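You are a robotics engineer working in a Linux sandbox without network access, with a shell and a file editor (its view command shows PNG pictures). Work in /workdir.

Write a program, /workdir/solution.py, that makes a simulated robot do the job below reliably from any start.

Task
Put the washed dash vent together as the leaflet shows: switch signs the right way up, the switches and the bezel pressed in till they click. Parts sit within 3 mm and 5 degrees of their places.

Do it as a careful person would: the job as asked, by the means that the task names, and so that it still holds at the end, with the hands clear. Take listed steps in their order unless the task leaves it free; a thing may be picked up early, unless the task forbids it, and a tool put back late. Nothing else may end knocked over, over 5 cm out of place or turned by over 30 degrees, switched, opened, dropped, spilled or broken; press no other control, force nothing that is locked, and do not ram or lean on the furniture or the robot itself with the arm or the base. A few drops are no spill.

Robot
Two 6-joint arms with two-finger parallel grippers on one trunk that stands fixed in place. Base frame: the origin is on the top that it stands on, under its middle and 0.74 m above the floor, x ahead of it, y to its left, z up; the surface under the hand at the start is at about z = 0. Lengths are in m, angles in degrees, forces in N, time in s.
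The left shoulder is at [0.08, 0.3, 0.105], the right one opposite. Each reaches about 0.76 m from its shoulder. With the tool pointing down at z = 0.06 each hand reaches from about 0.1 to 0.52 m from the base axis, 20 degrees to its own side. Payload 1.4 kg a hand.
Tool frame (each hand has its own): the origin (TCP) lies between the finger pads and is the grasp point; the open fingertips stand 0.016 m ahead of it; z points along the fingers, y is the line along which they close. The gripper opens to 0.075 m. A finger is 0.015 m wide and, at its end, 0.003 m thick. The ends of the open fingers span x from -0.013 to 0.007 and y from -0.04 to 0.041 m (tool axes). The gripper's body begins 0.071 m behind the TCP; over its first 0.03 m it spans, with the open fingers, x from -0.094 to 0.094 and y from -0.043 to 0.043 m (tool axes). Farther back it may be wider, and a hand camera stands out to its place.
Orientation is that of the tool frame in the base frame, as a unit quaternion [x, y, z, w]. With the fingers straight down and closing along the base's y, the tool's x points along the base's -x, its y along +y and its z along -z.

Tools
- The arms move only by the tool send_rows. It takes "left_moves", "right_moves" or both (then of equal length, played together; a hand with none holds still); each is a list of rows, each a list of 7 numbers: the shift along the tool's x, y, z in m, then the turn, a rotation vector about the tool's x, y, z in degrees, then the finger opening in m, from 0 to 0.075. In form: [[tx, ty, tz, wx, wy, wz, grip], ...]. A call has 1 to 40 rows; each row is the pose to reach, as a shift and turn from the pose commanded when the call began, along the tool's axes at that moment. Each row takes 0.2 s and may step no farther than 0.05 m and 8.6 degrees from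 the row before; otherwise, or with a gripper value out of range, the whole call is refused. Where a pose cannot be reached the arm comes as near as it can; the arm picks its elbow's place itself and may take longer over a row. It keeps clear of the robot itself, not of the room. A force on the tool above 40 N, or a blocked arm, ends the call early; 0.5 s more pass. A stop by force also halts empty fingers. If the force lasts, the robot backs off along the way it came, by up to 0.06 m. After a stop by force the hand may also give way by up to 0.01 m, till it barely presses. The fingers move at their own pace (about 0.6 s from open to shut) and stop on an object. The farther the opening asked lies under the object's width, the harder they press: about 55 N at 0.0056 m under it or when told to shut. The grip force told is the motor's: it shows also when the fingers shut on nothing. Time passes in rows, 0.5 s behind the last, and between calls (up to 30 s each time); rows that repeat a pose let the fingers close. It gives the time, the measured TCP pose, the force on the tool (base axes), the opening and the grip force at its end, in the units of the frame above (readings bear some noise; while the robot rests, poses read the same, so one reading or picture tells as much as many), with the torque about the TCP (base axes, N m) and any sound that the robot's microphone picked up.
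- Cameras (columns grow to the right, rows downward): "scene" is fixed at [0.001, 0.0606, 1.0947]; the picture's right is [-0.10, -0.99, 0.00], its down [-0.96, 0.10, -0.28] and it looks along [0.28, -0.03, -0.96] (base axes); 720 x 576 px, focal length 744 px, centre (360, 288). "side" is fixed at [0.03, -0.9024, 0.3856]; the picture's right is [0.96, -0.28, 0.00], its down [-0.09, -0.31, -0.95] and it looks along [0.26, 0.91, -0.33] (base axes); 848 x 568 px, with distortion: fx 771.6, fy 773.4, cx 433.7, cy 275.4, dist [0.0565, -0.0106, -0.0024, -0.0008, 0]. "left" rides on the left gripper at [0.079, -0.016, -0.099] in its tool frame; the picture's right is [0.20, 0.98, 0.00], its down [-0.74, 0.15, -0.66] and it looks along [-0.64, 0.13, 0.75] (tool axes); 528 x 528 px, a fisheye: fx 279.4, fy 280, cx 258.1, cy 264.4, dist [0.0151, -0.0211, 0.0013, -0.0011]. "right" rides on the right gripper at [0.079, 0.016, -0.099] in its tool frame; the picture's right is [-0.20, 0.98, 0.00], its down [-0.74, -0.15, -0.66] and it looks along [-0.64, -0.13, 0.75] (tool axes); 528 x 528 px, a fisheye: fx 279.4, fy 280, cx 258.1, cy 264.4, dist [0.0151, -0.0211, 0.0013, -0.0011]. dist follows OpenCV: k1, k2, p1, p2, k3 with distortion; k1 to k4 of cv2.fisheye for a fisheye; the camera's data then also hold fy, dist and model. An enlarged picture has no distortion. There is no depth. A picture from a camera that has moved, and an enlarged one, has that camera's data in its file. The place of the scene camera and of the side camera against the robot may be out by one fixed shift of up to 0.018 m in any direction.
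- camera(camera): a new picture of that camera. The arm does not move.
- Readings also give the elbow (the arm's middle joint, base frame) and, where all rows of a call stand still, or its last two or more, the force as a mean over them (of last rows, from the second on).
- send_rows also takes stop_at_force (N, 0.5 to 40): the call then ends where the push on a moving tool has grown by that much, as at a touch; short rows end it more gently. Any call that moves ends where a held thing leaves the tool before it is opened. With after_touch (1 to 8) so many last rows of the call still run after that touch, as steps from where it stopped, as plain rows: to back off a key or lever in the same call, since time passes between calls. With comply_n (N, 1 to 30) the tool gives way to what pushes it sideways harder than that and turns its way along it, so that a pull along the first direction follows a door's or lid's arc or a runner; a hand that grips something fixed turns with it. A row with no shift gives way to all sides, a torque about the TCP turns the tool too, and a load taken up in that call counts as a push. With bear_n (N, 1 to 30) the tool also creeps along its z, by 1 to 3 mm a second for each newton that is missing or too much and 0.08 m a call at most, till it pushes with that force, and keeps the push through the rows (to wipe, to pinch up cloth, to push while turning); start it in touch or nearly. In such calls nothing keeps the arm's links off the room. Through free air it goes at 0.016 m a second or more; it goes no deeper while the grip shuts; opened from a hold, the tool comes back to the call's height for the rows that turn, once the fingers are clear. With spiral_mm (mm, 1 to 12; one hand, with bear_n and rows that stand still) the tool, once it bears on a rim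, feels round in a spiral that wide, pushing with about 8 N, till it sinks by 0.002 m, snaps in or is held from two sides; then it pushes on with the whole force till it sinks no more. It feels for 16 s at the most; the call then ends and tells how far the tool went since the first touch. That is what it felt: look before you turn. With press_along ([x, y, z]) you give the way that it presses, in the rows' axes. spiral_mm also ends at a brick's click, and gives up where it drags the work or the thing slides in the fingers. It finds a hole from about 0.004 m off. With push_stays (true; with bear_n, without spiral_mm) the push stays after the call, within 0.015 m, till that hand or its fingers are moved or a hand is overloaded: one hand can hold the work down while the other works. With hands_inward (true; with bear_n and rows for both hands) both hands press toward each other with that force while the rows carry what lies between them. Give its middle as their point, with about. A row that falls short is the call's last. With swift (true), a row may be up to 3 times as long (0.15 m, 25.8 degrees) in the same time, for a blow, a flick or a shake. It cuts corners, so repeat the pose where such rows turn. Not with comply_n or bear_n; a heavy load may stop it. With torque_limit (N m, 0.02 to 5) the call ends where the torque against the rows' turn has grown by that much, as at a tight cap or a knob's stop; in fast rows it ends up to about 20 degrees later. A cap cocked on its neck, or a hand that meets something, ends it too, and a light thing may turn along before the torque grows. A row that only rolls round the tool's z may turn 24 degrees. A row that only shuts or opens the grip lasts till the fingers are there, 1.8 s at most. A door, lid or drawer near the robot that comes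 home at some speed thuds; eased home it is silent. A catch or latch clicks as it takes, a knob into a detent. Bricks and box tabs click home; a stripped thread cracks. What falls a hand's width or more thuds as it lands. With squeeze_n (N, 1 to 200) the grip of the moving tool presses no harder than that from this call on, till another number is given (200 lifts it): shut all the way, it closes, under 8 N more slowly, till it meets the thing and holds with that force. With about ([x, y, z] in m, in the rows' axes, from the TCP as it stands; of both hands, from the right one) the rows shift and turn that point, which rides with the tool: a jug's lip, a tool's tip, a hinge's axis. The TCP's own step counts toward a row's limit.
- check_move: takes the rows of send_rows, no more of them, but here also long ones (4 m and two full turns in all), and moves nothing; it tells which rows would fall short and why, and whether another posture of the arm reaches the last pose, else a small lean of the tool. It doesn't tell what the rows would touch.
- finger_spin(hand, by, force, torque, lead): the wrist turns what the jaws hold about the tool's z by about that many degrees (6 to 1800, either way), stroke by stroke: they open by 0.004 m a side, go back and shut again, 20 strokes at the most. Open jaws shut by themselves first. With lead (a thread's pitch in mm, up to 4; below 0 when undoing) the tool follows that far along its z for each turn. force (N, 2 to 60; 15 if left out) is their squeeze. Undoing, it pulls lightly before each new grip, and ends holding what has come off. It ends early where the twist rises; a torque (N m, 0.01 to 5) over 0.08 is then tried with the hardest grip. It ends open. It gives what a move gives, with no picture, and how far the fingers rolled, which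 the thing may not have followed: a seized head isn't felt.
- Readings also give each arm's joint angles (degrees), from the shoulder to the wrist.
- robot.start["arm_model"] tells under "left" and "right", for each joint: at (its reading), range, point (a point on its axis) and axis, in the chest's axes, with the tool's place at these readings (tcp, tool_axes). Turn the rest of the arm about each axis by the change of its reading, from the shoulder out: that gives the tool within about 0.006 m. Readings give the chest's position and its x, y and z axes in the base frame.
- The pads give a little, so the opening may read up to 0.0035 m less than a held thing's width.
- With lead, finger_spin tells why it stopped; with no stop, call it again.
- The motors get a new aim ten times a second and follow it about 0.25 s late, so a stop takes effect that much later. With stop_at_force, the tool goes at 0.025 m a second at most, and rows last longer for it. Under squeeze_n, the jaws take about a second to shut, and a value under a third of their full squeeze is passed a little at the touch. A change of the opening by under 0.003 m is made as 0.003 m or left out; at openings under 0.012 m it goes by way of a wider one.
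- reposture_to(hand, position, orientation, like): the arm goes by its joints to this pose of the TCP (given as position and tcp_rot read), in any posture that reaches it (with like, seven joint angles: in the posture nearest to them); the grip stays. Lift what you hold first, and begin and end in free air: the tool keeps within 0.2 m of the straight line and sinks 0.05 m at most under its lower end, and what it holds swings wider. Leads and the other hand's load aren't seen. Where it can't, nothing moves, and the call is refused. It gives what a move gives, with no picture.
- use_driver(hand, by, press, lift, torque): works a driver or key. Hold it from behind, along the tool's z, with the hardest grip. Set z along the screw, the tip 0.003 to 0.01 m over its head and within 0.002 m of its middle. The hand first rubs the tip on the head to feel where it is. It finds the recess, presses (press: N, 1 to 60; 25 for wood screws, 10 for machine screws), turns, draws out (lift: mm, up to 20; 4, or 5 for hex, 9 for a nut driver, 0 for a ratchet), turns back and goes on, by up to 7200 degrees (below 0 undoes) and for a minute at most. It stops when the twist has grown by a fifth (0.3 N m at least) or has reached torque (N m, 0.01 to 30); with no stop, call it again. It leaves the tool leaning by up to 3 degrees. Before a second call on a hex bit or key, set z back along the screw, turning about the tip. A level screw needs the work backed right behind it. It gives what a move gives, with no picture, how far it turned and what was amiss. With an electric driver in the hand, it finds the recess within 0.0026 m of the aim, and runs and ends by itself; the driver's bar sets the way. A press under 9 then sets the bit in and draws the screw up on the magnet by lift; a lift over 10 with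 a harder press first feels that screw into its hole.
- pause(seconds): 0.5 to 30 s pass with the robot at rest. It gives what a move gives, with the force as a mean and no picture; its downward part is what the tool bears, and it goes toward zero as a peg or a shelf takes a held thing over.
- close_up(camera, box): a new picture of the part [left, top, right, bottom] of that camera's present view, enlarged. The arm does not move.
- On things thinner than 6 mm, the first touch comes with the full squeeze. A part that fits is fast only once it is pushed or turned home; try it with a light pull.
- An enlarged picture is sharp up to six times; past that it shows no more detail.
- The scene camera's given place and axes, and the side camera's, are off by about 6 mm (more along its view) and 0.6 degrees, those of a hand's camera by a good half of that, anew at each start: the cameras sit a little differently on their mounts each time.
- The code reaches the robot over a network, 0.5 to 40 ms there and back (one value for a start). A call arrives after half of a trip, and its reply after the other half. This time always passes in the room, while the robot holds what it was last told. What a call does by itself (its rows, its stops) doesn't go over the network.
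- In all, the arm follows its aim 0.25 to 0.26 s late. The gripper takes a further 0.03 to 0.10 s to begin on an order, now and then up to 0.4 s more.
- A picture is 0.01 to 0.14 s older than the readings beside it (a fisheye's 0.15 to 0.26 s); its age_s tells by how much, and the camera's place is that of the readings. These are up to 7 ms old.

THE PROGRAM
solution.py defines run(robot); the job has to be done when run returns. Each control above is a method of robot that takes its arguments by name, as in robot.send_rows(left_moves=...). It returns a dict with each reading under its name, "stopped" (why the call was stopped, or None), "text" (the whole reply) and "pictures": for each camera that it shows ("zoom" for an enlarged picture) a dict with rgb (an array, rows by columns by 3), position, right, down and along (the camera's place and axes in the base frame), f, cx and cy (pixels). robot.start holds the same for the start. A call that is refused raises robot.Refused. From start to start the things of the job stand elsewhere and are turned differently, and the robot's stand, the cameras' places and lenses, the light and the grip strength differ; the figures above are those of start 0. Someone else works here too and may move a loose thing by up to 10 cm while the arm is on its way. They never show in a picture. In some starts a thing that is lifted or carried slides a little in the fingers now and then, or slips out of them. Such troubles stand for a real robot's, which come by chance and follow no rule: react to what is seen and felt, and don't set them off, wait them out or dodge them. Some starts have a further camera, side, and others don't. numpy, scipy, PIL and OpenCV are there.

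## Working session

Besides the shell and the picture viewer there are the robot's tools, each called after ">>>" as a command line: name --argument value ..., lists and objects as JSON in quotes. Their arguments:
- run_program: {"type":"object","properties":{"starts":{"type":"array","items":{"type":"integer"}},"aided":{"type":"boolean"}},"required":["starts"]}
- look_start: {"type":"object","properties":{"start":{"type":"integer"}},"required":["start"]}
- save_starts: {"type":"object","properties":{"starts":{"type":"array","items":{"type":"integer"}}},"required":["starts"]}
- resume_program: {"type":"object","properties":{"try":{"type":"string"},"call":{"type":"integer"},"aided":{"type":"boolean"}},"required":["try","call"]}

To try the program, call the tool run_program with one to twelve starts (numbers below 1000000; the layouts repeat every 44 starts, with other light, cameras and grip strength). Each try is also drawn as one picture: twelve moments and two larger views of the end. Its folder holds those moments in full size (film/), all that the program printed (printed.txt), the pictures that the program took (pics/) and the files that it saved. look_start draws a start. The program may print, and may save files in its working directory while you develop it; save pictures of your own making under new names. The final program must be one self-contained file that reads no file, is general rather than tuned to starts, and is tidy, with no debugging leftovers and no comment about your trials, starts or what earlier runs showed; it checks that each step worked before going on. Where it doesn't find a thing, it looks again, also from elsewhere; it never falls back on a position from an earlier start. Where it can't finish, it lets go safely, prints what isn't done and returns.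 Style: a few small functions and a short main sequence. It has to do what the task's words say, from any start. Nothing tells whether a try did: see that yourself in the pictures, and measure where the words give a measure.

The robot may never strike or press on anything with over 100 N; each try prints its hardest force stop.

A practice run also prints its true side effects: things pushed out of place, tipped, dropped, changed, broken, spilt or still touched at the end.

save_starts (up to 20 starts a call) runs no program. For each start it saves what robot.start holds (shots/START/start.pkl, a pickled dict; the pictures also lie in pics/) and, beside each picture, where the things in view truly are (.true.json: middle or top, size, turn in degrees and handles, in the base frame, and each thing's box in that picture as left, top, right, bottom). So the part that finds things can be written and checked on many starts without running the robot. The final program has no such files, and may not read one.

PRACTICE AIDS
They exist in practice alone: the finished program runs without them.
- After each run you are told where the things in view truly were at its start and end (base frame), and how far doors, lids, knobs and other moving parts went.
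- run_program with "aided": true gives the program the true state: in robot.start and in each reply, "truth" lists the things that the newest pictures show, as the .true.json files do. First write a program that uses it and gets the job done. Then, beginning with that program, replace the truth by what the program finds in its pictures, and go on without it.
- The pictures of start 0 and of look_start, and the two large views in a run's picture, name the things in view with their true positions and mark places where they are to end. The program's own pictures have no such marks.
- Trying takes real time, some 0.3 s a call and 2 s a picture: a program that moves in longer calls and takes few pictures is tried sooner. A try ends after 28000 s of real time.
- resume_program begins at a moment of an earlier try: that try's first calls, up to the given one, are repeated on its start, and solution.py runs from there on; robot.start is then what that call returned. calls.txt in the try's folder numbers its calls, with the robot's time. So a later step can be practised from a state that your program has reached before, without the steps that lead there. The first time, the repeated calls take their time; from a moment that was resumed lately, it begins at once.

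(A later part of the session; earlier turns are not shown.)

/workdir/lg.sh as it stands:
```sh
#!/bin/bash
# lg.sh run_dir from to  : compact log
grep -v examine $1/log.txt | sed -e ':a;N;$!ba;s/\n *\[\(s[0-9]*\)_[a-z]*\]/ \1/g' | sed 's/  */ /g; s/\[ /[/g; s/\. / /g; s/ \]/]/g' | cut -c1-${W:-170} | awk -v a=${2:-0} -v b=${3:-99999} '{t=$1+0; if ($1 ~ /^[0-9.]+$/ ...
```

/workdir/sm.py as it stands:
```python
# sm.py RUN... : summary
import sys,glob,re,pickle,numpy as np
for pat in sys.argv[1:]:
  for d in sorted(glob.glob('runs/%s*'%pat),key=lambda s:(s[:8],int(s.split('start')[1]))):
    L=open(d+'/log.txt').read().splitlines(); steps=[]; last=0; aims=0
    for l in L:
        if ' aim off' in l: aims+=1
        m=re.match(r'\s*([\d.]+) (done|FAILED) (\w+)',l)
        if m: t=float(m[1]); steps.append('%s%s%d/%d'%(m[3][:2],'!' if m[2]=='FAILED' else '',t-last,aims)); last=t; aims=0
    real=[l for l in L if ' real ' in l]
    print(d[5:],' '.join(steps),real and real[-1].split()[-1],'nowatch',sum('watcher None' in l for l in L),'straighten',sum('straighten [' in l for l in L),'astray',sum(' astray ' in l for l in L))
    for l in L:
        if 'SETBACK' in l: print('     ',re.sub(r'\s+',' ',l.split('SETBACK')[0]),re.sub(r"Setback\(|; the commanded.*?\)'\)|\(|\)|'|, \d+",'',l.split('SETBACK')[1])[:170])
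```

>>> run_program --starts '[57,58,59,60,61,62,63,64,65,66,75,88]' --aided true

```text
start 57: the program ran to its end; ended at 1152 s after 6316 calls; force stops 0; side effects: none; picture: runs/048_start57/film.png
truly, at the start (base frame, m): short vane middle [0.24, -0.245, 0.016], turned -90.0 degrees; short vane middle [0.272, -0.245, 0.016], turned -90.0 degrees; short vane middle [0.304, -0.245, 0.016], turned -90.0 degrees; short vane middle [0.336, -0.245, 0.016], turned -90.0 degrees; long vane middle [0.25, 0.305, 0.017], turned -90.0 degrees; long vane middle [0.282, 0.305, 0.017], turned -90.0 degrees; long vane middle [0.346, 0.305, 0.017], turned -90.0 degrees; long vane middle [0.41, 0.305, 0.017], turned -90.0 degrees; slider vane middle [0.08, 0.082, 0.004], turned -77.0 degrees; slider vane middle [0.549, 0.326, 0.004], turned 118.0 degrees; vent thumbwheel middle [0.197, -0.196, 0.015], turned 152.0 degrees; vent thumbwheel middle [0.267, -0.393, 0.015], turned -14.0 degrees; hazard switch middle [0.435, -0.245, 0.016], turned -90.0 degrees; demister switch middle [0.555, -0.305, 0.014], turned -94.0 degrees; lock switch middle [0.508, -0.248, 0.014], turned -57.0 degrees; vent bezel middle [0.449, 0.066, 0.009], turned -103.0 degrees
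truly, at the end (base frame, m): short vane middle [0.27, 0.116, 0.031], turned -180.0 degrees; short vane middle [0.27, 0.078, 0.031], turned -180.0 degrees; short vane middle [0.27, -0.056, 0.031], turned 180.0 degrees; short vane middle [0.27, -0.018, 0.031], turned -180.0 degrees; long vane middle [0.293, 0.097, 0.06], turned -90.0 degrees; long vane middle [0.247, 0.096, 0.06], turned -90.0 degrees; long vane middle [0.293, -0.037, 0.06], turned -90.0 degrees; long vane middle [0.247, -0.038, 0.06], turned 90.0 degrees; slider vane middle [0.27, -0.037, 0.063], turned 90.0 degrees; slider vane middle [0.27, 0.097, 0.063], turned 90.0 degrees; vent thumbwheel middle [0.27, 0.161, 0.062], turned -89.0 degrees; vent thumbwheel middle [0.27, -0.101, 0.062], turned 90.0 degrees; hazard switch middle [0.297, 0.03, 0.066], turned -90.0 degrees; demister switch middle [0.27, 0.03, 0.066], turned -90.0 degrees; lock switch middle [0.243, 0.03, 0.066], turned -90.0 degrees; vent bezel middle [0.27, 0.03, 0.066], turned -90.0 degrees
the vent is put together

start 58: the program ran to its end; ended at 1219 s after 5947 calls; force stops 0; side effects: none; picture: runs/048_start58/film.png
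truly, at the start (base frame, m): short vane middle [0.24, -0.345, 0.016], turned -90.0 degrees; short vane middle [0.272, -0.345, 0.016], turned -90.0 degrees; short vane middle [0.304, -0.345, 0.016], turned -90.0 degrees; short vane middle [0.336, -0.345, 0.016], turned -90.0 degrees; long vane middle [0.25, 0.205, 0.017], turned -90.0 degrees; long vane middle [0.282, 0.205, 0.017], turned -90.0 degrees; long vane middle [0.346, 0.205, 0.017], turned -90.0 degrees; long vane middle [0.41, 0.205, 0.017], turned -90.0 degrees; slider vane middle [0.49, 0.221, 0.004], turned -83.0 degrees; slider vane middle [0.147, 0.141, 0.004], turned -67.0 degrees; vent thumbwheel middle [0.196, -0.156, 0.015], turned 138.0 degrees; vent thumbwheel middle [0.32, -0.462, 0.015], turned -41.0 degrees; hazard switch middle [0.435, -0.345, 0.016], turned -90.0 degrees; demister switch middle [0.547, -0.401, 0.014], turned -164.0 degrees; lock switch middle [0.489, -0.293, 0.011], turned -110.0 degrees; vent bezel middle [0.425, -0.052, 0.009], turned 94.0 degrees
truly, at the end (base frame, m): short vane middle [0.27, 0.016, 0.031], turned 180.0 degrees; short vane middle [0.271, -0.118, 0.031], turned -180.0 degrees; short vane middle [0.27, -0.022, 0.031], turned 180.0 degrees; short vane middle [0.27, -0.156, 0.031], turned -180.0 degrees; long vane middle [0.293, -0.003, 0.06], turned -90.0 degrees; long vane middle [0.247, -0.004, 0.06], turned -90.0 degrees; long vane middle [0.247, -0.138, 0.06], turned -90.0 degrees; long vane middle [0.293, -0.138, 0.06], turned -90.0 degrees; slider vane middle [0.27, -0.138, 0.063], turned 90.0 degrees; slider vane middle [0.27, -0.003, 0.063], turned -90.0 degrees; vent thumbwheel middle [0.27, 0.062, 0.062], turned 89.0 degrees; vent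 thumbwheel middle [0.27, -0.201, 0.062], turned 90.0 degrees; hazard switch middle [0.297, -0.07, 0.066], turned -90.0 degrees; demister switch middle [0.27, -0.07, 0.066], turned -90.0 degrees; lock switch middle [0.243, -0.07, 0.066], turned -90.0 degrees; vent bezel middle [0.27, -0.07, 0.066], turned 90.0 degrees
the vent is put together

start 59: the program ran to its end; ended at 1246 s after 6838 calls; force stops 0; side effects: none; picture: runs/048_start59/film.png
truly, at the start (base frame, m): short vane middle [0.24, -0.245, 0.016], turned -90.0 degrees; short vane middle [0.272, -0.245, 0.016], turned -90.0 degrees; short vane middle [0.304, -0.245, 0.016], turned -90.0 degrees; short vane middle [0.336, -0.245, 0.016], turned -90.0 degrees; long vane middle [0.25, 0.305, 0.017], turned -90.0 degrees; long vane middle [0.282, 0.305, 0.017], turned -90.0 degrees; long vane middle [0.346, 0.305, 0.017], turned -90.0 degrees; long vane middle [0.41, 0.305, 0.017], turned -90.0 degrees; slider vane middle [0.157, -0.051, 0.004], turned -37.0 degrees; slider vane middle [0.307, 0.401, 0.004], turned 146.0 degrees; vent thumbwheel middle [0.057, -0.121, 0.015], turned -22.0 degrees; vent thumbwheel middle [0.329, -0.15, 0.015], turned -24.0 degrees; hazard switch middle [0.479, -0.214, 0.014], turned 160.0 degrees; demister switch middle [0.449, -0.399, 0.014], turned 164.0 degrees; lock switch middle [0.435, -0.193, 0.016], turned -90.0 degrees; vent bezel middle [0.429, 0.055, 0.009], turned -89.0 degrees
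truly, at the end (base frame, m): short vane middle [0.27, -0.056, 0.031], turned -180.0 degrees; short vane middle [0.27, 0.116, 0.031], turned -180.0 degrees; short vane middle [0.27, -0.018, 0.031], turned -180.0 degrees; short vane middle [0.27, 0.078, 0.031], turned -180.0 degrees; long vane middle [0.293, 0.098, 0.06], turned -90.0 degrees; long vane middle [0.247, 0.097, 0.06], turned 90.0 degrees; long vane middle [0.247, -0.038, 0.06], turned -90.0 degrees; long vane middle [0.293, -0.037, 0.06], turned -90.0 degrees; slider vane middle [0.27, -0.037, 0.063], turned 90.0 degrees; slider vane middle [0.27, 0.097, 0.063], turned 90.0 degrees; vent thumbwheel middle [0.27, -0.101, 0.062], turned -91.0 degrees; vent thumbwheel middle [0.27, 0.161, 0.062], turned -90.0 degrees; hazard switch middle [0.297, 0.03, 0.066], turned -90.0 degrees; demister switch middle [0.27, 0.03, 0.066], turned -90.0 degrees; lock switch middle [0.243, 0.03, 0.066], turned -90.0 degrees; vent bezel middle [0.27, 0.03, 0.066], turned -90.0 degrees
setback: the hazard switch doesn't get to its place
the vent is put together

start 60: the program ran to its end; ended at 1179 s after 8586 calls; force stops 0; side effects: none; picture: runs/048_start60/film.png
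truly, at the start (base frame, m): short vane middle [0.19, -0.345, 0.016], turned -90.0 degrees; short vane middle [0.222, -0.345, 0.016], turned -90.0 degrees; short vane middle [0.254, -0.345, 0.016], turned -90.0 degrees; short vane middle [0.286, -0.345, 0.016], turned -90.0 degrees; long vane middle [0.2, 0.205, 0.017], turned -90.0 degrees; long vane middle [0.232, 0.205, 0.017], turned -90.0 degrees; long vane middle [0.296, 0.205, 0.017], turned -90.0 degrees; long vane middle [0.36, 0.205, 0.017], turned -90.0 degrees; slider vane middle [0.146, 0.185, 0.017], turned 51.0 degrees; slider vane middle [0.446, 0.093, 0.004], turned 172.0 degrees; vent thumbwheel middle [0.251, -0.251, 0.018], turned -163.0 degrees; vent thumbwheel middle [0.102, -0.067, 0.015], turned -88.0 degrees; hazard switch middle [0.465, -0.317, 0.014], turned 164.0 degrees; demister switch middle [0.488, -0.422, 0.014], turned 109.0 degrees; lock switch middle [0.385, -0.293, 0.016], turned -90.0 degrees; vent bezel middle [0.411, -0.103, 0.009], turned -83.0 degrees
truly, at the end (base frame, m): short vane middle [0.219, 0.016, 0.031], turned 0.0 degrees; short vane middle [0.219, -0.022, 0.031], turned 0.0 degrees; short vane middle [0.22, -0.118, 0.031], turned 0.0 degrees; short vane middle [0.22, -0.156, 0.031], turned 0.0 degrees; long vane middle [0.197, -0.136, 0.06], turned -90.0 degrees; long vane middle [0.243, -0.138, 0.06], turned -90.0 degrees; long vane middle [0.197, -0.002, 0.06], turned -90.0 degrees; long vane middle [0.243, -0.003, 0.06], turned -90.0 degrees; slider vane middle [0.22, -0.002, 0.063], turned 90.0 degrees; slider vane middle [0.22, -0.137, 0.063], turned 90.0 degrees; vent thumbwheel middle [0.22, -0.201, 0.062], turned -91.0 degrees; vent thumbwheel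 middle [0.22, 0.06, 0.062], turned -90.0 degrees; hazard switch middle [0.247, -0.07, 0.066], turned -90.0 degrees; demister switch middle [0.22, -0.07, 0.066], turned -90.0 degrees; lock switch middle [0.193, -0.07, 0.066], turned -90.0 degrees; vent bezel middle [0.22, -0.07, 0.066], turned -90.0 degrees
setback: the thumbwheel is not where it was
setback: the thumbwheel is not where it was
the vent is put together

start 61: the program ran to its end; ended at 676 s after 2190 calls; force stops 0; side effects: none; picture: runs/048_start61/film.png
truly, at the start (base frame, m): short vane middle [0.24, -0.395, 0.016], turned -90.0 degrees; short vane middle [0.272, -0.395, 0.016], turned -90.0 degrees; short vane middle [0.304, -0.395, 0.016], turned -90.0 degrees; short vane middle [0.336, -0.395, 0.016], turned -90.0 degrees; long vane middle [0.25, 0.155, 0.017], turned -90.0 degrees; long vane middle [0.282, 0.155, 0.017], turned -90.0 degrees; long vane middle [0.346, 0.155, 0.017], turned -90.0 degrees; long vane middle [0.41, 0.155, 0.017], turned -90.0 degrees; slider vane middle [0.105, 0.024, 0.004], turned -100.0 degrees; slider vane middle [0.502, 0.125, 0.004], turned 75.0 degrees; vent thumbwheel middle [0.086, -0.122, 0.015], turned 11.0 degrees; vent thumbwheel middle [0.18, -0.217, 0.015], turned -157.0 degrees; hazard switch middle [0.521, -0.402, 0.014], turned 38.0 degrees; demister switch middle [0.589, -0.433, 0.014], turned 94.0 degrees; lock switch middle [0.569, -0.333, 0.014], turned 21.0 degrees; vent bezel middle [0.43, -0.135, 0.009], turned -85.0 degrees
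truly, at the end (base frame, m): short vane middle [0.27, -0.072, 0.031], turned 0.0 degrees; short vane middle [0.27, -0.034, 0.031], turned 0.0 degrees; short vane middle [0.27, -0.168, 0.031], turned 0.0 degrees; short vane middle [0.269, -0.206, 0.031], turned 0.0 degrees; long vane middle [0.25, 0.155, 0.017], turned -90.0 degrees; long vane middle [0.282, 0.155, 0.017], turned -90.0 degrees; long vane middle [0.346, 0.155, 0.017], turned -90.0 degrees; long vane middle [0.41, 0.155, 0.017], turned -90.0 degrees; slider vane middle [0.27, -0.053, 0.063], turned 90.0 degrees; slider vane middle [0.502, 0.125, 0.004], turned 75.0 degrees; vent thumbwheel middle [0.086, -0.122, 0.015], turned 11.0 degrees; vent thumbwheel middle [0.18, -0.217, 0.015], turned -157.0 degrees; hazard switch middle [0.521, -0.402, 0.014], turned 38.0 degrees; demister switch middle [0.589, -0.433, 0.014], turned 94.0 degrees; lock switch middle [0.569, -0.333, 0.014], turned 21.0 degrees; vent bezel middle [0.43, -0.135, 0.009], turned -85.0 degrees
setback: no grip gets the slider vane to its place
setback: no grip gets the slider vane to its place
setback: no grip gets the slider vane to its place
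setback: no grip gets the slider vane to its place
setback: no grip gets the slider vane to its place
setback: no grip gets the slider vane to its place
setback: no grip gets the slider vane to its place
setback: no grip gets the slider vane to its place
setback: no grip gets the slider vane to its place
setback: no grip gets the slider vane to its place
setback: no grip gets the slider vane to its place
setback: no grip gets the slider vane to its place
setback: the right hand has no room at the slider vane
setback: the left hand has no room at the slider vane
setback: the left hand has no room at the slider vane
setback: no grip gets the slider vane to its place
not done: bezel, slider vane, hazard switch, demister switch, lock switch, long vane, thumbwheel

start 62: the program ran to its end; ended at 1173 s after 6894 calls; force stops 0; side effects: none; picture: runs/048_start62/film.png
truly, at the start (base frame, m): short vane middle [0.24, -0.245, 0.016], turned -90.0 degrees; short vane middle [0.272, -0.245, 0.016], turned -90.0 degrees; short vane middle [0.304, -0.245, 0.016], turned -90.0 degrees; short vane middle [0.336, -0.245, 0.016], turned -90.0 degrees; long vane middle [0.25, 0.305, 0.017], turned -90.0 degrees; long vane middle [0.282, 0.305, 0.017], turned -90.0 degrees; long vane middle [0.346, 0.305, 0.017], turned -90.0 degrees; long vane middle [0.41, 0.305, 0.017], turned -90.0 degrees; slider vane middle [0.274, 0.22, 0.004], turned 3.0 degrees; slider vane middle [0.451, 0.28, 0.004], turned 89.0 degrees; vent thumbwheel middle [0.12, -0.091, 0.015], turned -71.0 degrees; vent thumbwheel middle [0.526, -0.22, 0.015], turned -73.0 degrees; hazard switch middle [0.435, -0.245, 0.016], turned -90.0 degrees; demister switch middle [0.578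, -0.292, 0.014], turned -13.0 degrees; lock switch middle [0.577, -0.225, 0.014], turned 111.0 degrees; vent bezel middle [0.43, 0.015, 0.009], turned -82.0 degrees
truly, at the end (base frame, m): short vane middle [0.27, 0.116, 0.031], turned 180.0 degrees; short vane middle [0.269, -0.056, 0.031], turned 180.0 degrees; short vane middle [0.271, -0.018, 0.031], turned -180.0 degrees; short vane middle [0.27, 0.078, 0.031], turned -180.0 degrees; long vane middle [0.293, 0.096, 0.06], turned -90.0 degrees; long vane middle [0.247, 0.096, 0.06], turned -90.0 degrees; long vane middle [0.247, -0.038, 0.06], turned 90.0 degrees; long vane middle [0.293, -0.036, 0.06], turned 90.0 degrees; slider vane middle [0.27, -0.037, 0.063], turned 90.0 degrees; slider vane middle [0.27, 0.097, 0.063], turned 90.0 degrees; vent thumbwheel middle [0.27, 0.161, 0.062], turned -89.0 degrees; vent thumbwheel middle [0.27, -0.101, 0.062], turned -89.0 degrees; hazard switch middle [0.297, 0.03, 0.066], turned -90.0 degrees; demister switch middle [0.27, 0.03, 0.066], turned -90.0 degrees; lock switch middle [0.243, 0.03, 0.066], turned -90.0 degrees; vent bezel middle [0.27, 0.03, 0.066], turned -90.0 degrees
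setback: the slider vane doesn't lie as it did
setback: the right hand doesn't get to the thumbwheel
the vent is put together

start 63: the program ran to its end; ended at 1663 s after 6788 calls; force stops 0; side effects: none; picture: runs/048_start63/film.png
truly, at the start (base frame, m): short vane middle [0.24, -0.245, 0.016], turned -90.0 degrees; short vane middle [0.272, -0.245, 0.016], turned -90.0 degrees; short vane middle [0.304, -0.245, 0.016], turned -90.0 degrees; short vane middle [0.336, -0.245, 0.016], turned -90.0 degrees; long vane middle [0.25, 0.305, 0.017], turned -90.0 degrees; long vane middle [0.282, 0.305, 0.017], turned -90.0 degrees; long vane middle [0.346, 0.305, 0.017], turned -90.0 degrees; long vane middle [0.41, 0.305, 0.017], turned -90.0 degrees; slider vane middle [0.396, 0.217, 0.004], turned 0.0 degrees; slider vane middle [0.068, 0.134, 0.004], turned 74.0 degrees; vent thumbwheel middle [0.385, -0.22, 0.019], turned -90.0 degrees; vent thumbwheel middle [0.286, -0.373, 0.015], turned -5.0 degrees; hazard switch middle [0.565, -0.216, 0.014], turned -154.0 degrees; demister switch middle [0.54, -0.275, 0.014], turned 176.0 degrees; lock switch middle [0.513, -0.193, 0.014], turned -145.0 degrees; vent bezel middle [0.428, 0.024, 0.009], turned -95.0 degrees
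truly, at the end (base frame, m): short vane middle [0.27, -0.018, 0.031], turned 180.0 degrees; short vane middle [0.27, -0.056, 0.031], turned 180.0 degrees; short vane middle [0.27, 0.116, 0.031], turned -180.0 degrees; short vane middle [0.27, 0.078, 0.031], turned 180.0 degrees; long vane middle [0.293, 0.096, 0.06], turned -90.0 degrees; long vane middle [0.247, -0.038, 0.06], turned -90.0 degrees; long vane middle [0.293, -0.037, 0.06], turned -90.0 degrees; long vane middle [0.247, 0.097, 0.06], turned 90.0 degrees; slider vane middle [0.27, 0.098, 0.063], turned 90.0 degrees; slider vane middle [0.27, -0.037, 0.063], turned 90.0 degrees; vent thumbwheel middle [0.27, 0.161, 0.062], turned 90.0 degrees; vent thumbwheel middle [0.27, -0.101, 0.062], turned 89.0 degrees; hazard switch middle [0.297, 0.03, 0.066], turned -90.0 degrees; demister switch middle [0.27, 0.03, 0.066], turned -90.0 degrees; lock switch middle [0.243, 0.03, 0.066], turned -90.0 degrees; vent bezel middle [0.27, 0.03, 0.066], turned -90.0 degrees
setback: the right hand doesn't get to the slider vane
setback: the left hand missed the slider vane
setback: the right hand missed the slider vane
the vent is put together

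start 64: the program ran to its end; ended at 1290 s after 7220 calls; force stops 0; side effects: none; picture: runs/048_start64/film.png
truly, at the start (base frame, m): short vane middle [0.24, -0.345, 0.016], turned -90.0 degrees; short vane middle [0.272, -0.345, 0.016], turned -90.0 degrees; short vane middle [0.304, -0.345, 0.016], turned -90.0 degrees; short vane middle [0.336, -0.345, 0.016], turned -90.0 degrees; long vane middle [0.25, 0.205, 0.017], turned -90.0 degrees; long vane middle [0.282, 0.205, 0.017], turned -90.0 degrees; long vane middle [0.346, 0.205, 0.017], turned -90.0 degrees; long vane middle [0.41, 0.205, 0.017], turned -90.0 degrees; slider vane middle [0.136, 0.131, 0.016], turned 30.0 degrees; slider vane middle [0.486, 0.143, 0.004], turned -155.0 degrees; vent thumbwheel middle [0.388, -0.245, 0.015], turned -18.0 degrees; vent thumbwheel middle [0.202, -0.36, 0.015], turned 99.0 degrees; hazard switch middle [0.496, -0.339, 0.014], turned -109.0 degrees; demister switch middle [0.468, -0.521, 0.014], turned -166.0 degrees; lock switch middle [0.505, -0.254, 0.014], turned 127.0 degrees; vent bezel middle [0.434, -0.066, 0.009], turned -89.0 degrees
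truly, at the end (base frame, m): short vane middle [0.27, -0.118, 0.031], turned 0.0 degrees; short vane middle [0.269, -0.156, 0.031], turned 0.0 degrees; short vane middle [0.27, -0.022, 0.031], turned -180.0 degrees; short vane middle [0.27, 0.016, 0.031], turned 0.0 degrees; long vane middle [0.247, -0.004, 0.06], turned -90.0 degrees; long vane middle [0.293, -0.136, 0.06], turned -90.0 degrees; long vane middle [0.247, -0.137, 0.06], turned -90.0 degrees; long vane middle [0.293, -0.003, 0.06], turned -90.0 degrees; slider vane middle [0.27, -0.002, 0.063], turned -90.0 degrees; slider vane middle [0.27, -0.137, 0.063], turned 90.0 degrees; vent thumbwheel middle [0.27, 0.061, 0.062], turned -90.0 degrees; vent thumbwheel middle [0.27, -0.201, 0.062], turned 88.0 degrees; hazard switch middle [0.297, -0.07, 0.066], turned -90.0 degrees; demister switch middle [0.27, -0.07, 0.066], turned -90.0 degrees; lock switch middle [0.243, -0.07, 0.066], turned -90.0 degrees; vent bezel middle [0.27, -0.07, 0.066], turned -90.0 degrees
setback: the long vane is not where it was
setback: the long vane is not where it was
setback: the hazard switch is not where it was
the vent is put together

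start 65: the program ran to its end; ended at 1127 s after 7162 calls; force stops 0; side effects: none; picture: runs/048_start65/film.png
truly, at the start (base frame, m): short vane middle [0.24, -0.245, 0.016], turned -90.0 degrees; short vane middle [0.272, -0.245, 0.016], turned -90.0 degrees; short vane middle [0.304, -0.245, 0.016], turned -90.0 degrees; short vane middle [0.336, -0.245, 0.016], turned -90.0 degrees; long vane middle [0.25, 0.305, 0.017], turned -90.0 degrees; long vane middle [0.282, 0.305, 0.017], turned -90.0 degrees; long vane middle [0.346, 0.305, 0.017], turned -90.0 degrees; long vane middle [0.41, 0.305, 0.017], turned -90.0 degrees; slider vane middle [0.252, 0.405, 0.004], turned -28.0 degrees; slider vane middle [0.18, 0.135, 0.006], turned -122.0 degrees; vent thumbwheel middle [0.105, -0.122, 0.015], turned 160.0 degrees; vent thumbwheel middle [0.497, -0.051, 0.015], turned 132.0 degrees; hazard switch middle [0.505, -0.169, 0.014], turned 148.0 degrees; demister switch middle [0.305, -0.405, 0.014], turned 9.0 degrees; lock switch middle [0.358, -0.152, 0.014], turned -104.0 degrees; vent bezel middle [0.405, 0.034, 0.009], turned -91.0 degrees
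truly, at the end (base frame, m): short vane middle [0.27, 0.078, 0.031], turned -180.0 degrees; short vane middle [0.271, -0.018, 0.031], turned -180.0 degrees; short vane middle [0.269, -0.056, 0.031], turned -180.0 degrees; short vane middle [0.27, 0.116, 0.031], turned 180.0 degrees; long vane middle [0.293, 0.096, 0.06], turned -90.0 degrees; long vane middle [0.293, -0.037, 0.06], turned -90.0 degrees; long vane middle [0.247, -0.038, 0.06], turned 90.0 degrees; long vane middle [0.247, 0.096, 0.06], turned -90.0 degrees; slider vane middle [0.27, 0.097, 0.063], turned 90.0 degrees; slider vane middle [0.27, -0.037, 0.063], turned 90.0 degrees; vent thumbwheel middle [0.27, 0.161, 0.062], turned -89.0 degrees; vent thumbwheel middle [0.27, -0.101, 0.062], turned 89.0 degrees; hazard switch middle [0.297, 0.03, 0.066], turned -90.0 degrees; demister switch middle [0.27, 0.03, 0.066], turned -90.0 degrees; lock switch middle [0.243, 0.03, 0.066], turned -90.0 degrees; vent bezel middle [0.27, 0.03, 0.066], turned -90.0 degrees
setback: the thumbwheel is not where it was
the vent is put together

start 66: the program ran to its end; ended at 1308 s after 7128 calls; force stops 0; side effects: none; picture: runs/048_start66/film.png
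truly, at the start (base frame, m): short vane middle [0.24, -0.245, 0.016], turned -90.0 degrees; short vane middle [0.272, -0.245, 0.016], turned -90.0 degrees; short vane middle [0.304, -0.245, 0.016], turned -90.0 degrees; short vane middle [0.336, -0.245, 0.016], turned -90.0 degrees; long vane middle [0.25, 0.305, 0.017], turned -90.0 degrees; long vane middle [0.282, 0.305, 0.017], turned -90.0 degrees; long vane middle [0.346, 0.305, 0.017], turned -90.0 degrees; long vane middle [0.41, 0.305, 0.017], turned -90.0 degrees; slider vane middle [0.491, 0.312, 0.004], turned 89.0 degrees; slider vane middle [0.068, 0.132, 0.004], turned -45.0 degrees; vent thumbwheel middle [0.161, -0.211, 0.015], turned -155.0 degrees; vent thumbwheel middle [0.507, -0.17, 0.015], turned -88.0 degrees; hazard switch middle [0.487, -0.264, 0.014], turned 50.0 degrees; demister switch middle [0.388, -0.423, 0.014], turned -129.0 degrees; lock switch middle [0.456, -0.15, 0.014], turned 34.0 degrees; vent bezel middle [0.443, 0.044, 0.009], turned -84.0 degrees
truly, at the end (base frame, m): short vane middle [0.27, 0.116, 0.031], turned -180.0 degrees; short vane middle [0.27, 0.078, 0.031], turned -180.0 degrees; short vane middle [0.27, -0.056, 0.031], turned 180.0 degrees; short vane middle [0.27, -0.018, 0.031], turned 180.0 degrees; long vane middle [0.247, -0.036, 0.06], turned -90.0 degrees; long vane middle [0.247, 0.098, 0.06], turned 90.0 degrees; long vane middle [0.293, -0.037, 0.06], turned -90.0 degrees; long vane middle [0.293, 0.097, 0.06], turned -90.0 degrees; slider vane middle [0.27, 0.097, 0.063], turned 90.0 degrees; slider vane middle [0.27, -0.037, 0.063], turned 90.0 degrees; vent thumbwheel middle [0.27, 0.161, 0.062], turned -90.0 degrees; vent thumbwheel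 middle [0.27, -0.101, 0.062], turned -90.0 degrees; hazard switch middle [0.297, 0.03, 0.066], turned -90.0 degrees; demister switch middle [0.27, 0.03, 0.066], turned -90.0 degrees; lock switch middle [0.243, 0.03, 0.066], turned -90.0 degrees; vent bezel middle [0.27, 0.03, 0.066], turned -90.0 degrees
setback: the left camera doesn't make out the housing and the racks
setback: the hazard switch is not where it was
the vent is put together

start 75: the program ran to its end; ended at 1287 s after 5314 calls; force stops 0; side effects: none; picture: runs/048_start75/film.png
truly, at the start (base frame, m): short vane middle [0.24, -0.445, 0.016], turned -90.0 degrees; short vane middle [0.272, -0.445, 0.016], turned -90.0 degrees; short vane middle [0.304, -0.445, 0.016], turned -90.0 degrees; short vane middle [0.336, -0.445, 0.016], turned -90.0 degrees; long vane middle [0.25, 0.105, 0.017], turned -90.0 degrees; long vane middle [0.282, 0.105, 0.017], turned -90.0 degrees; long vane middle [0.346, 0.105, 0.017], turned -90.0 degrees; long vane middle [0.41, 0.105, 0.017], turned -90.0 degrees; slider vane middle [0.377, 0.223, 0.004], turned 25.0 degrees; slider vane middle [0.154, 0.055, 0.004], turned -156.0 degrees; vent thumbwheel middle [0.349, -0.593, 0.015], turned 113.0 degrees; vent thumbwheel middle [0.096, -0.519, 0.015], turned -118.0 degrees; hazard switch middle [0.585, -0.344, 0.014], turned 112.0 degrees; demister switch middle [0.64, -0.381, 0.014], turned -85.0 degrees; lock switch middle [0.531, -0.382, 0.014], turned 52.0 degrees; vent bezel middle [0.414, -0.188, 0.009], turned -88.0 degrees
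truly, at the end (base frame, m): short vane middle [0.269, -0.256, 0.031], turned 0.0 degrees; short vane middle [0.271, -0.218, 0.031], turned 0.0 degrees; short vane middle [0.27, -0.122, 0.031], turned 0.0 degrees; short vane middle [0.27, -0.084, 0.031], turned 0.0 degrees; long vane middle [0.293, -0.238, 0.06], turned -90.0 degrees; long vane middle [0.247, -0.237, 0.06], turned -90.0 degrees; long vane middle [0.247, -0.102, 0.06], turned -90.0 degrees; long vane middle [0.293, -0.103, 0.06], turned -90.0 degrees; slider vane middle [0.27, -0.237, 0.063], turned 90.0 degrees; slider vane middle [0.27, -0.103, 0.063], turned 90.0 degrees; vent thumbwheel middle [0.27, -0.3, 0.062], turned -89.0 degrees; vent thumbwheel middle [0.27, -0.039, 0.062], turned -90.0 degrees; hazard switch middle [0.297, -0.17, 0.066], turned -90.0 degrees; demister switch middle [0.27, -0.17, 0.066], turned -90.0 degrees; lock switch middle [0.243, -0.17, 0.066], turned -90.0 degrees; vent bezel middle [0.27, -0.17, 0.066], turned -90.0 degrees
setback: the right arm can't reach there
setback: the right arm can't reach there
setback: the right arm can't reach there
the vent is put together

start 88: the program ran to its end; ended at 1479 s after 8035 calls; force stops 0; side effects: none; picture: runs/048_start88/film.png
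truly, at the start (base frame, m): short vane middle [0.24, -0.245, 0.016], turned -90.0 degrees; short vane middle [0.272, -0.245, 0.016], turned -90.0 degrees; short vane middle [0.304, -0.245, 0.016], turned -90.0 degrees; short vane middle [0.336, -0.245, 0.016], turned -90.0 degrees; long vane middle [0.25, 0.305, 0.017], turned -90.0 degrees; long vane middle [0.282, 0.305, 0.017], turned -90.0 degrees; long vane middle [0.346, 0.305, 0.017], turned -90.0 degrees; long vane middle [0.41, 0.305, 0.017], turned -90.0 degrees; slider vane middle [0.045, 0.116, 0.004], turned 163.0 degrees; slider vane middle [0.512, 0.361, 0.004], turned -80.0 degrees; vent thumbwheel middle [0.184, -0.027, 0.015], turned -65.0 degrees; vent thumbwheel middle [0.125, -0.254, 0.015], turned -21.0 degrees; hazard switch middle [0.491, -0.252, 0.014], turned 159.0 degrees; demister switch middle [0.302, -0.417, 0.014], turned 41.0 degrees; lock switch middle [0.431, -0.153, 0.014], turned -171.0 degrees; vent bezel middle [0.412, 0.044, 0.009], turned -89.0 degrees
truly, at the end (base frame, m): short vane middle [0.27, -0.018, 0.031], turned 0.0 degrees; short vane middle [0.27, 0.078, 0.031], turned 180.0 degrees; short vane middle [0.27, 0.116, 0.031], turned 180.0 degrees; short vane middle [0.27, -0.056, 0.031], turned 180.0 degrees; long vane middle [0.247, 0.097, 0.06], turned -90.0 degrees; long vane middle [0.293, -0.038, 0.06], turned -90.0 degrees; long vane middle [0.247, -0.038, 0.06], turned -90.0 degrees; long vane middle [0.293, 0.096, 0.06], turned 90.0 degrees; slider vane middle [0.27, -0.037, 0.063], turned 90.0 degrees; slider vane middle [0.27, 0.097, 0.063], turned 90.0 degrees; vent thumbwheel middle [0.27, 0.161, 0.062], turned 91.0 degrees; vent thumbwheel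 middle [0.27, -0.101, 0.062], turned 90.0 degrees; hazard switch middle [0.297, 0.03, 0.066], turned -90.0 degrees; demister switch middle [0.27, 0.03, 0.066], turned -90.0 degrees; lock switch middle [0.243, 0.03, 0.066], turned -90.0 degrees; vent bezel middle [0.27, 0.03, 0.066], turned -90.0 degrees
setback: the right hand missed the short vane
setback: the right camera doesn't make out the housing and the racks
setback: the right camera doesn't make out the housing and the racks
the vent is put together
```

```bash
cd /workdir; python3 sm.py 048 | cut -c1-200 | grep -v "no grip gets"; t=$(grep SETBACK runs/048_start61/log.txt | head -1 | awk '{print int($1)}'); W=170 ./lg.sh runs/048_start61 $((t-25)) 700 | grep -v "guises\|reach \[\|register\|locate\|no grip" | head -40
```

```text
048_start57 sh112/3 sh74/3 sh62/3 sh58/3 sl105/3 sl112/3 lo78/6 lo55/3 lo50/3 lo64/3 th60/4 th54/4 ha55/4 de60/4 lo59/4 sl13/0 sl2/0 be58/4 sl2/0 sl2/0 1698 nowatch 0 straighten 0 astray 0
048_start58 sh121/3 sh61/3 sh79/7 sh60/3 sl136/3 sl87/3 lo79/3 lo65/3 lo55/3 lo72/3 th40/4 th42/4 ha50/4 de98/4 lo94/4 sl2/0 sl2/0 be56/4 sl2/0 sl2/0 1744 nowatch 1 straighten 1 astray 0
048_start59 sh108/3 sh61/3 sh52/3 sh59/3 sl118/3 sl121/3 lo67/3 lo58/3 lo57/6 lo63/3 th56/4 th51/4 ha155/8 de70/4 lo53/4 sl13/0 sl2/0 be62/4 sl3/0 sl2/0 1869 nowatch 0 straighten 1 astray 1
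      1027.2   "the hazard switch doesnt get to its place" [persist, install]
048_start60 sh101/3 sh58/3 sh62/3 sh64/3 sl104/3 sl110/3 lo63/3 lo55/3 lo70/3 lo60/3 th45/4 th113/4 ha54/4 de88/4 lo50/4 sl2/0 sl2/0 be58/4 sl3/0 sl2/0 1943 nowatch 1 straighten 1 astray 0
       800.3   the thumbwheel is not where it was [persist, install, advance, sight]
       824.0   the thumbwheel is not where it was [persist, install, advance, sight]
048_start61 sh103/3 sh69/3 sh62/3 sh62/3 sl108/3 sl!264/0 940 nowatch 0 straighten 0 astray 0
       621.5   the right hand has no room at the slider vane [install, advance, pick, stance]
       646.4   the left hand has no room at the slider vane [install, advance, pick, stance]
       663.0   the left hand has no room at the slider vane [install, advance, pick, stance]
048_start62 sh100/3 sh58/3 sh52/3 sh51/3 sl148/3 sl77/3 lo67/3 lo51/3 lo58/3 lo66/3 th68/4 th42/4 ha51/4 de86/4 lo99/5 sl13/0 sl2/0 be64/4 sl2/0 sl2/0 1777 nowatch 0 straighten 1 astray 0
       282.4   "the slider vane doesnt lie as it did" [install, advance, pick, sight]
       748.2   "the right hand doesnt get to the thumbwheel" [persist, install, advance, pick]
048_start63 sh133/3 sh82/3 sh101/3 sh83/3 sl127/3 sl289/3 lo101/3 lo71/5 lo70/3 lo88/3 th72/4 th57/4 ha102/4 de100/4 lo87/7 sl14/0 sl2/0 be59/4 sl3/0 sl2/0 2068 nowatch 0 straighten 2 astray 0
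       565.4   "the right hand doesnt get to the slider vane" [persist, install, advance, pick]
       597.5   the left hand missed the slider vane [install, advance, pick, close_on]
       676.7   the right hand missed the slider vane [install, advance, hand_over, close_on]
048_start64 sh110/3 sh61/3 sh72/3 sh66/3 sl98/3 sl113/3 lo60/3 lo76/3 lo79/3 lo111/3 th41/4 th48/4 ha81/4 de57/4 lo88/4 sl3/0 sl2/0 be105/8 sl3/0 sl2/0 1973 nowatch 1 straighten 0 astray 0
       740.7   the long vane is not where it was [persist, install, advance, sight]
       767.3   the long vane is not where it was [persist, install, advance, sight]
       947.7   the hazard switch is not where it was [install, advance, pick, sight]
048_start65 sh107/3 sh60/3 sh51/3 sh52/3 sl105/3 sl103/3 lo63/3 lo48/3 lo50/3 lo69/5 th54/4 th63/4 ha84/4 de64/4 lo62/4 sl13/0 sl2/0 be57/4 sl2/0 sl2/0 1833 nowatch 0 straighten 1 astray 0
       768.3   the thumbwheel is not where it was [persist, install, advance, sight]
048_start66 sh120/3 sh77/3 sh78/5 sh58/3 sl112/3 sl107/3 lo68/3 lo64/3 lo54/3 lo71/3 th61/4 th51/4 ha156/7 de62/4 lo68/4 sl14/0 sl2/0 be64/4 sl3/0 sl2/0 1931 nowatch 0 straighten 0 astray 0
       462.7   "the left camera doesnt make out the housing and the racks" [advance, pick, visit, locate]
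       938.7   the hazard switch is not where it was [install, advance, pick, sight]
048_start75 sh95/3 sh57/3 sh60/3 sh62/3 sl119/3 sl98/3 lo79/6 lo69/3 lo71/3 lo79/6 th45/4 th41/4 ha179/5 de61/4 lo99/4 sl3/0 sl2/0 be51/4 sl2/0 sl2/0 1810 nowatch 0 straighten 0 astray 0
       897.8   "the right arm cant reach there" [put_down, bring, visit, go]
       901.2   "the right arm cant reach there" [put_down, bring, visit, go]
       904.7   "the right arm cant reach there" [put_down, bring, visit, go]
048_start88 sh122/3 sh85/3 sh116/3 sh71/3 sl110/5 sl123/3 lo67/3 lo76/4 lo71/3 lo69/3 th49/4 th145/4 ha102/4 de113/4 lo77/4 sl2/0 sl2/0 be57/4 sl2/0 sl2/0 2106 nowatch 0 straighten 1 astray 0
       241.3   the right hand missed the short vane [install, advance, pick, close_on]
       991.6   "the right camera doesnt make out the housing and the racks" [advance, pick, visit, locate]
      1020.8   "the right camera doesnt make out the housing and the racks" [advance, pick, visit, locate]
 405.0 inspect slider vane seat 0.93 0.85 297 [0.3 0.2 -0.5 -0.6 -0.3 0.1] TRUE [0 67 63.] err [0 0 0.2] tilt 0/0 yaw 90 s055
 405.0 done slider vane [0 67.] real 613
 405.0 state 2066
 418.9 sight any 0.69 0.67 first 0.68 0.66
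 418.9 sight slider vane 0.68 0.66 294 [1.9 -0.6 0.4 -3.1 0.2 1.4] TRUE [232 245 4.] err [1.1 0.1 0.4] tilt 83/85 yaw 75 s056
 418.9 plan slider vane cost inf first inf
 424.5 plan slider vane cost inf first inf
 428.3 plan slider vane cost inf first inf
 431.7 plan slider vane cost inf first inf
 441.9 survey [('beze', 160, -15, 17, 0.84), ('slid', 240, 243, 5, 0.39), ('haza', 251, -283, 28, 0.79), ('demi', 320, -314, 28, 0.8), ('lock', 300, -214, 28, 0.79), ('lo
 458.2 sight any 0.66 0.56 first 0.60 0.55
 458.2 sight slider vane 0.66 0.56 316 [0.1 -0.2 1.5 -6.6 0.7 2.2] TRUE [232 245 4.] err [-0.7 0.5 1] tilt 83/81 yaw 75 s057
 458.2 plan slider vane cost inf first inf
 463.6 plan slider vane cost inf first inf
 467.4 plan slider vane cost inf first inf
 470.6 plan slider vane cost inf first inf
 481.1 survey [('beze', 160, -15, 17, 0.84), ('haza', 251, -283, 28, 0.8), ('demi', 320, -314, 28, 0.81), ('lock', 300, -214, 28, 0.78), ('long', 140, 275, 29, 1.6), ('lo
 498.5 survey [('beze', 160, -15, 17, 0.84), ('haza', 251, -283, 28, 0.8), ('demi', 320, -314, 28, 0.81), ('lock', 300, -214, 28, 0.78), ('long', 140, 275, 29, 1.6), ('lo
 513.0 survey [('beze', 160, -15, 17, 0.84), ('haza', 251, -283, 28, 0.8), ('demi', 320, -314, 28, 0.81), ('lock', 300, -214, 28, 0.78), ('long', 140, 275, 29, 1.6), ('lo
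 527.2 survey [('beze', 160, -15, 17, 0.84), ('haza', 251, -283, 28, 0.8), ('demi', 320, -314, 28, 0.81), ('lock', 300, -214, 28, 0.78), ('long', 140, 275, 29, 1.6), ('lo
 530.6 sight any 0.68 0.66 first 0.67 0.65
 530.6 sight slider vane 0.67 0.65 304 [-0.4 0.9 0.4 2 1.3 1.2] TRUE [232 245 4.] err [1.6 2.3 0.9] tilt 83/87 yaw 75 s058
 530.6 plan slider vane cost inf first inf
 535.0 plan slider vane cost inf first inf
 538.6 plan slider vane cost inf first inf
 541.7 plan slider vane cost inf first inf
 552.9 survey [('beze', 160, -15, 17, 0.83), ('haza', 251, -283, 28, 0.8), ('demi', 320, -314, 28, 0.8), ('lock', 300, -214, 28, 0.78), ('long', 140, 275, 29, 1.61), ('lo
 569.9 survey [('beze', 160, -15, 17, 0.83), ('haza', 251, -283, 28, 0.8), ('demi', 320, -314, 28, 0.8), ('lock', 300, -214, 28, 0.78), ('long', 140, 275, 29, 1.61), ('lo
 584.4 survey [('beze', 160, -15, 17, 0.83), ('haza', 251, -283, 28, 0.8), ('demi', 320, -314, 28, 0.8), ('lock', 300, -214, 28, 0.78), ('long', 140, 275, 29, 1.61), ('lo
 598.4 survey [('beze', 160, -15, 17, 0.83), ('haza', 251, -283, 28, 0.8), ('demi', 320, -314, 28, 0.8), ('lock', 300, -214, 28, 0.78), ('long', 140, 275, 29, 1.61), ('lo
 611.9 survey [('beze', 160, -15, 17, 0.83), ('haza', 251, -283, 28, 0.8), ('demi', 320, -314, 28, 0.8), ('lock', 300, -214, 28, 0.78), ('long', 140, 275, 29, 1.61), ('lo
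 616.3 sight any 0.62 0.59 first 0.62 0.58
 616.3 sight slider vane 0.62 0.58 316 [0 0.9 0.3 0.1 -0.9 -1.5] TRUE [232 245 4.] err [0.6 1.3 0] tilt 83/83 yaw 75 s059
 616.3 plan slider vane cost 21.2 first 9.0
 616.3 pick slider vane right [241.5 243.7 5] width 31.5 tool z [1.8 6 -7.8] (0, 0)
 621.5 sight any 0.55 0.53 first 0.57 0.45
 621.5 sight slider vane 0.57 0.45 308 [-5.5 -3.5 0.6 -0.5 2.4 -2] TRUE [232 245 4.] err [-4.9 -2.6 1.1] tilt 83/83 yaw 75 s060
 621.5 SETBACK Setback('the right hand has no room at the slider vane') [('install', 1878), ('advance', 1848), ('pick', 1642), ('stance', 1593)]
 624.6 plan slider vane cost 17.5 first 8.7
 624.6 pick slider vane left [236 240.1 6.1] width 8.0 tool z [-1.7 -6.7 -7.2] (0, 0)
```

```bash
cd /workdir && ls && wc -l src/*.py && cat final.py && cat t58.py
```

```text
bak
base0.py
bases.pkl
body.pkl
build.py
cal1.pkl
cal2.pkl
dev.py
e1.py
e2.py
ed.py
final.py
lg.sh
lib.py
lock.pkl
log.txt
mkres.py
mont.py
ov.pkl
p1.py
p2.py
p3.py
p4.py
p5.py
p6.py
p7.py
p8.py
p9.py
p_a.txt
p_b.txt
par_fix.pkl
pics
plan_all.txt
runs
self.pkl
shots
sm.py
sn.py
solution.py
src
src_old1
src_old2
src_old3
st1.py
st2.py
start0
sw.pkl
t1.py
t10.py
t11.py
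t12.py
t13.py
t14.py
t15.py
t16.py
t17.py
t18.py
t2.py
t20.py
t21.py
t22.py
t23.py
t24.py
t25.py
t26.py
t27.py
t28.py
t29.py
t3.py
t30.py
t31.py
t32.py
t33.py
t34.py
t35.py
t36.py
t37.py
t38.py
t39.py
t4.py
t40.py
t41.py
t42.py
t43.py
t44.py
t45.py
t46.py
t47.py
t48.py
t49.py
t5.py
t50.py
t51.py
t52.py
t53.py
t54.py
t55.py
t56.py
t57.py
t58.py
t6.py
t7.py
t8.py
t9.py
tr.py
v
vl.py
x_cal.py
x_common.py
x_dev.py
x_fr.py
x_g.py
x_pr.py
x_r1.py
x_r2.py
x_r3.py
x_r4.py
x_r5.py
x_r6.py
x_res.py
x_s.py
x_sv.py
x_turn.py
x_v1.py
x_v2.py
x_v3.py
    85 src/a_math.py
   128 src/b_shape.py
   233 src/c_parts.py
   190 src/d_vision.py
    65 src/e_kin.py
   198 src/f_arm.py
    77 src/g_ground.py
   162 src/h_plan.py
   138 src/i_survey.py
   159 src/j_bench.py
   138 src/k_seeing.py
   225 src/l_skills.py
   126 src/m_main.py
  1924 total
"""Builds the tidy solution.py from src, without the development lines."""
import glob,re,sys,ast
out=[]
for f in sorted(glob.glob('/workdir/src/*.py')):
    for l in open(f).read().rstrip('\n').split('\n'):
        if re.match(r'\s*(note|snap)\(',l) or ' and note(' in l or l.strip()=='before = arm.tool()' or l.rstrip().endswith('#dev'): continue
        out.append(l)
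    out.append('')
txt='\n'.join(out)
assert not re.search(r'\b(note|snap|vs|keep)\(|traceback',txt), re.search(r'.*(\b(note|snap|vs|keep)\(|traceback).*',txt)
ast.parse(txt)
open(sys.argv[1] if len(sys.argv)>1 else '/workdir/solution.py','w').write(txt); print(len(txt.splitlines()),'lines')
import sys; sys.argv=['x']
exec(open('solution.py').read().replace("sys.stderr=_log",""))
import glob, collections
class R: 
    start={}; Refused=Exception
st=sorted(glob.glob('/workdir/runs/043_start31/state_*.pkl'),key=lambda s:int(s.split('_')[-1][:-4]))[11]
bench=restore(R(),st); rng=np.random.default_rng(0); ground=bench.ground(); arm=bench.arms[1]
for kind in (HAZARD_SWITCH,THUMBWHEEL,SLIDER,LONG,SHORT,FRONT):
    frames=table_poses(bench.arms,ground,kind,(kind.rests[:,None]@EITHER_WAY).reshape(-1,4,4)); C=collections.Counter()
    for k in range(60):
        for _ in range(500):
            g=kind.grips[rng.integers(len(kind.grips))].copy(); rest=kind.rests[rng.integers(len(kind.rests))]
            if (rest@g['pose'])[2,2]<-0.5 and abs((rest@g['pose'])[2,1])<0.5: break
        g['pose']=g['pose']@shift(z=PINCH)@twist(rng.normal(size=6)*(2,0,2,12,10,8))@shift(z=-PINCH)
        for h in (0,5,10,20,None):
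            if h is None or np.isfinite(efforts(bench.arms,ground,kind.shape,shift(z=h)@frames,np.array([g]))[1]).any(): break
        C[h]+=1
        if h is None and C[h]<3: print('   ',(rest@g['pose'])[2,:3].round(2))
    print(kind.name,len(frames),dict(C))
```

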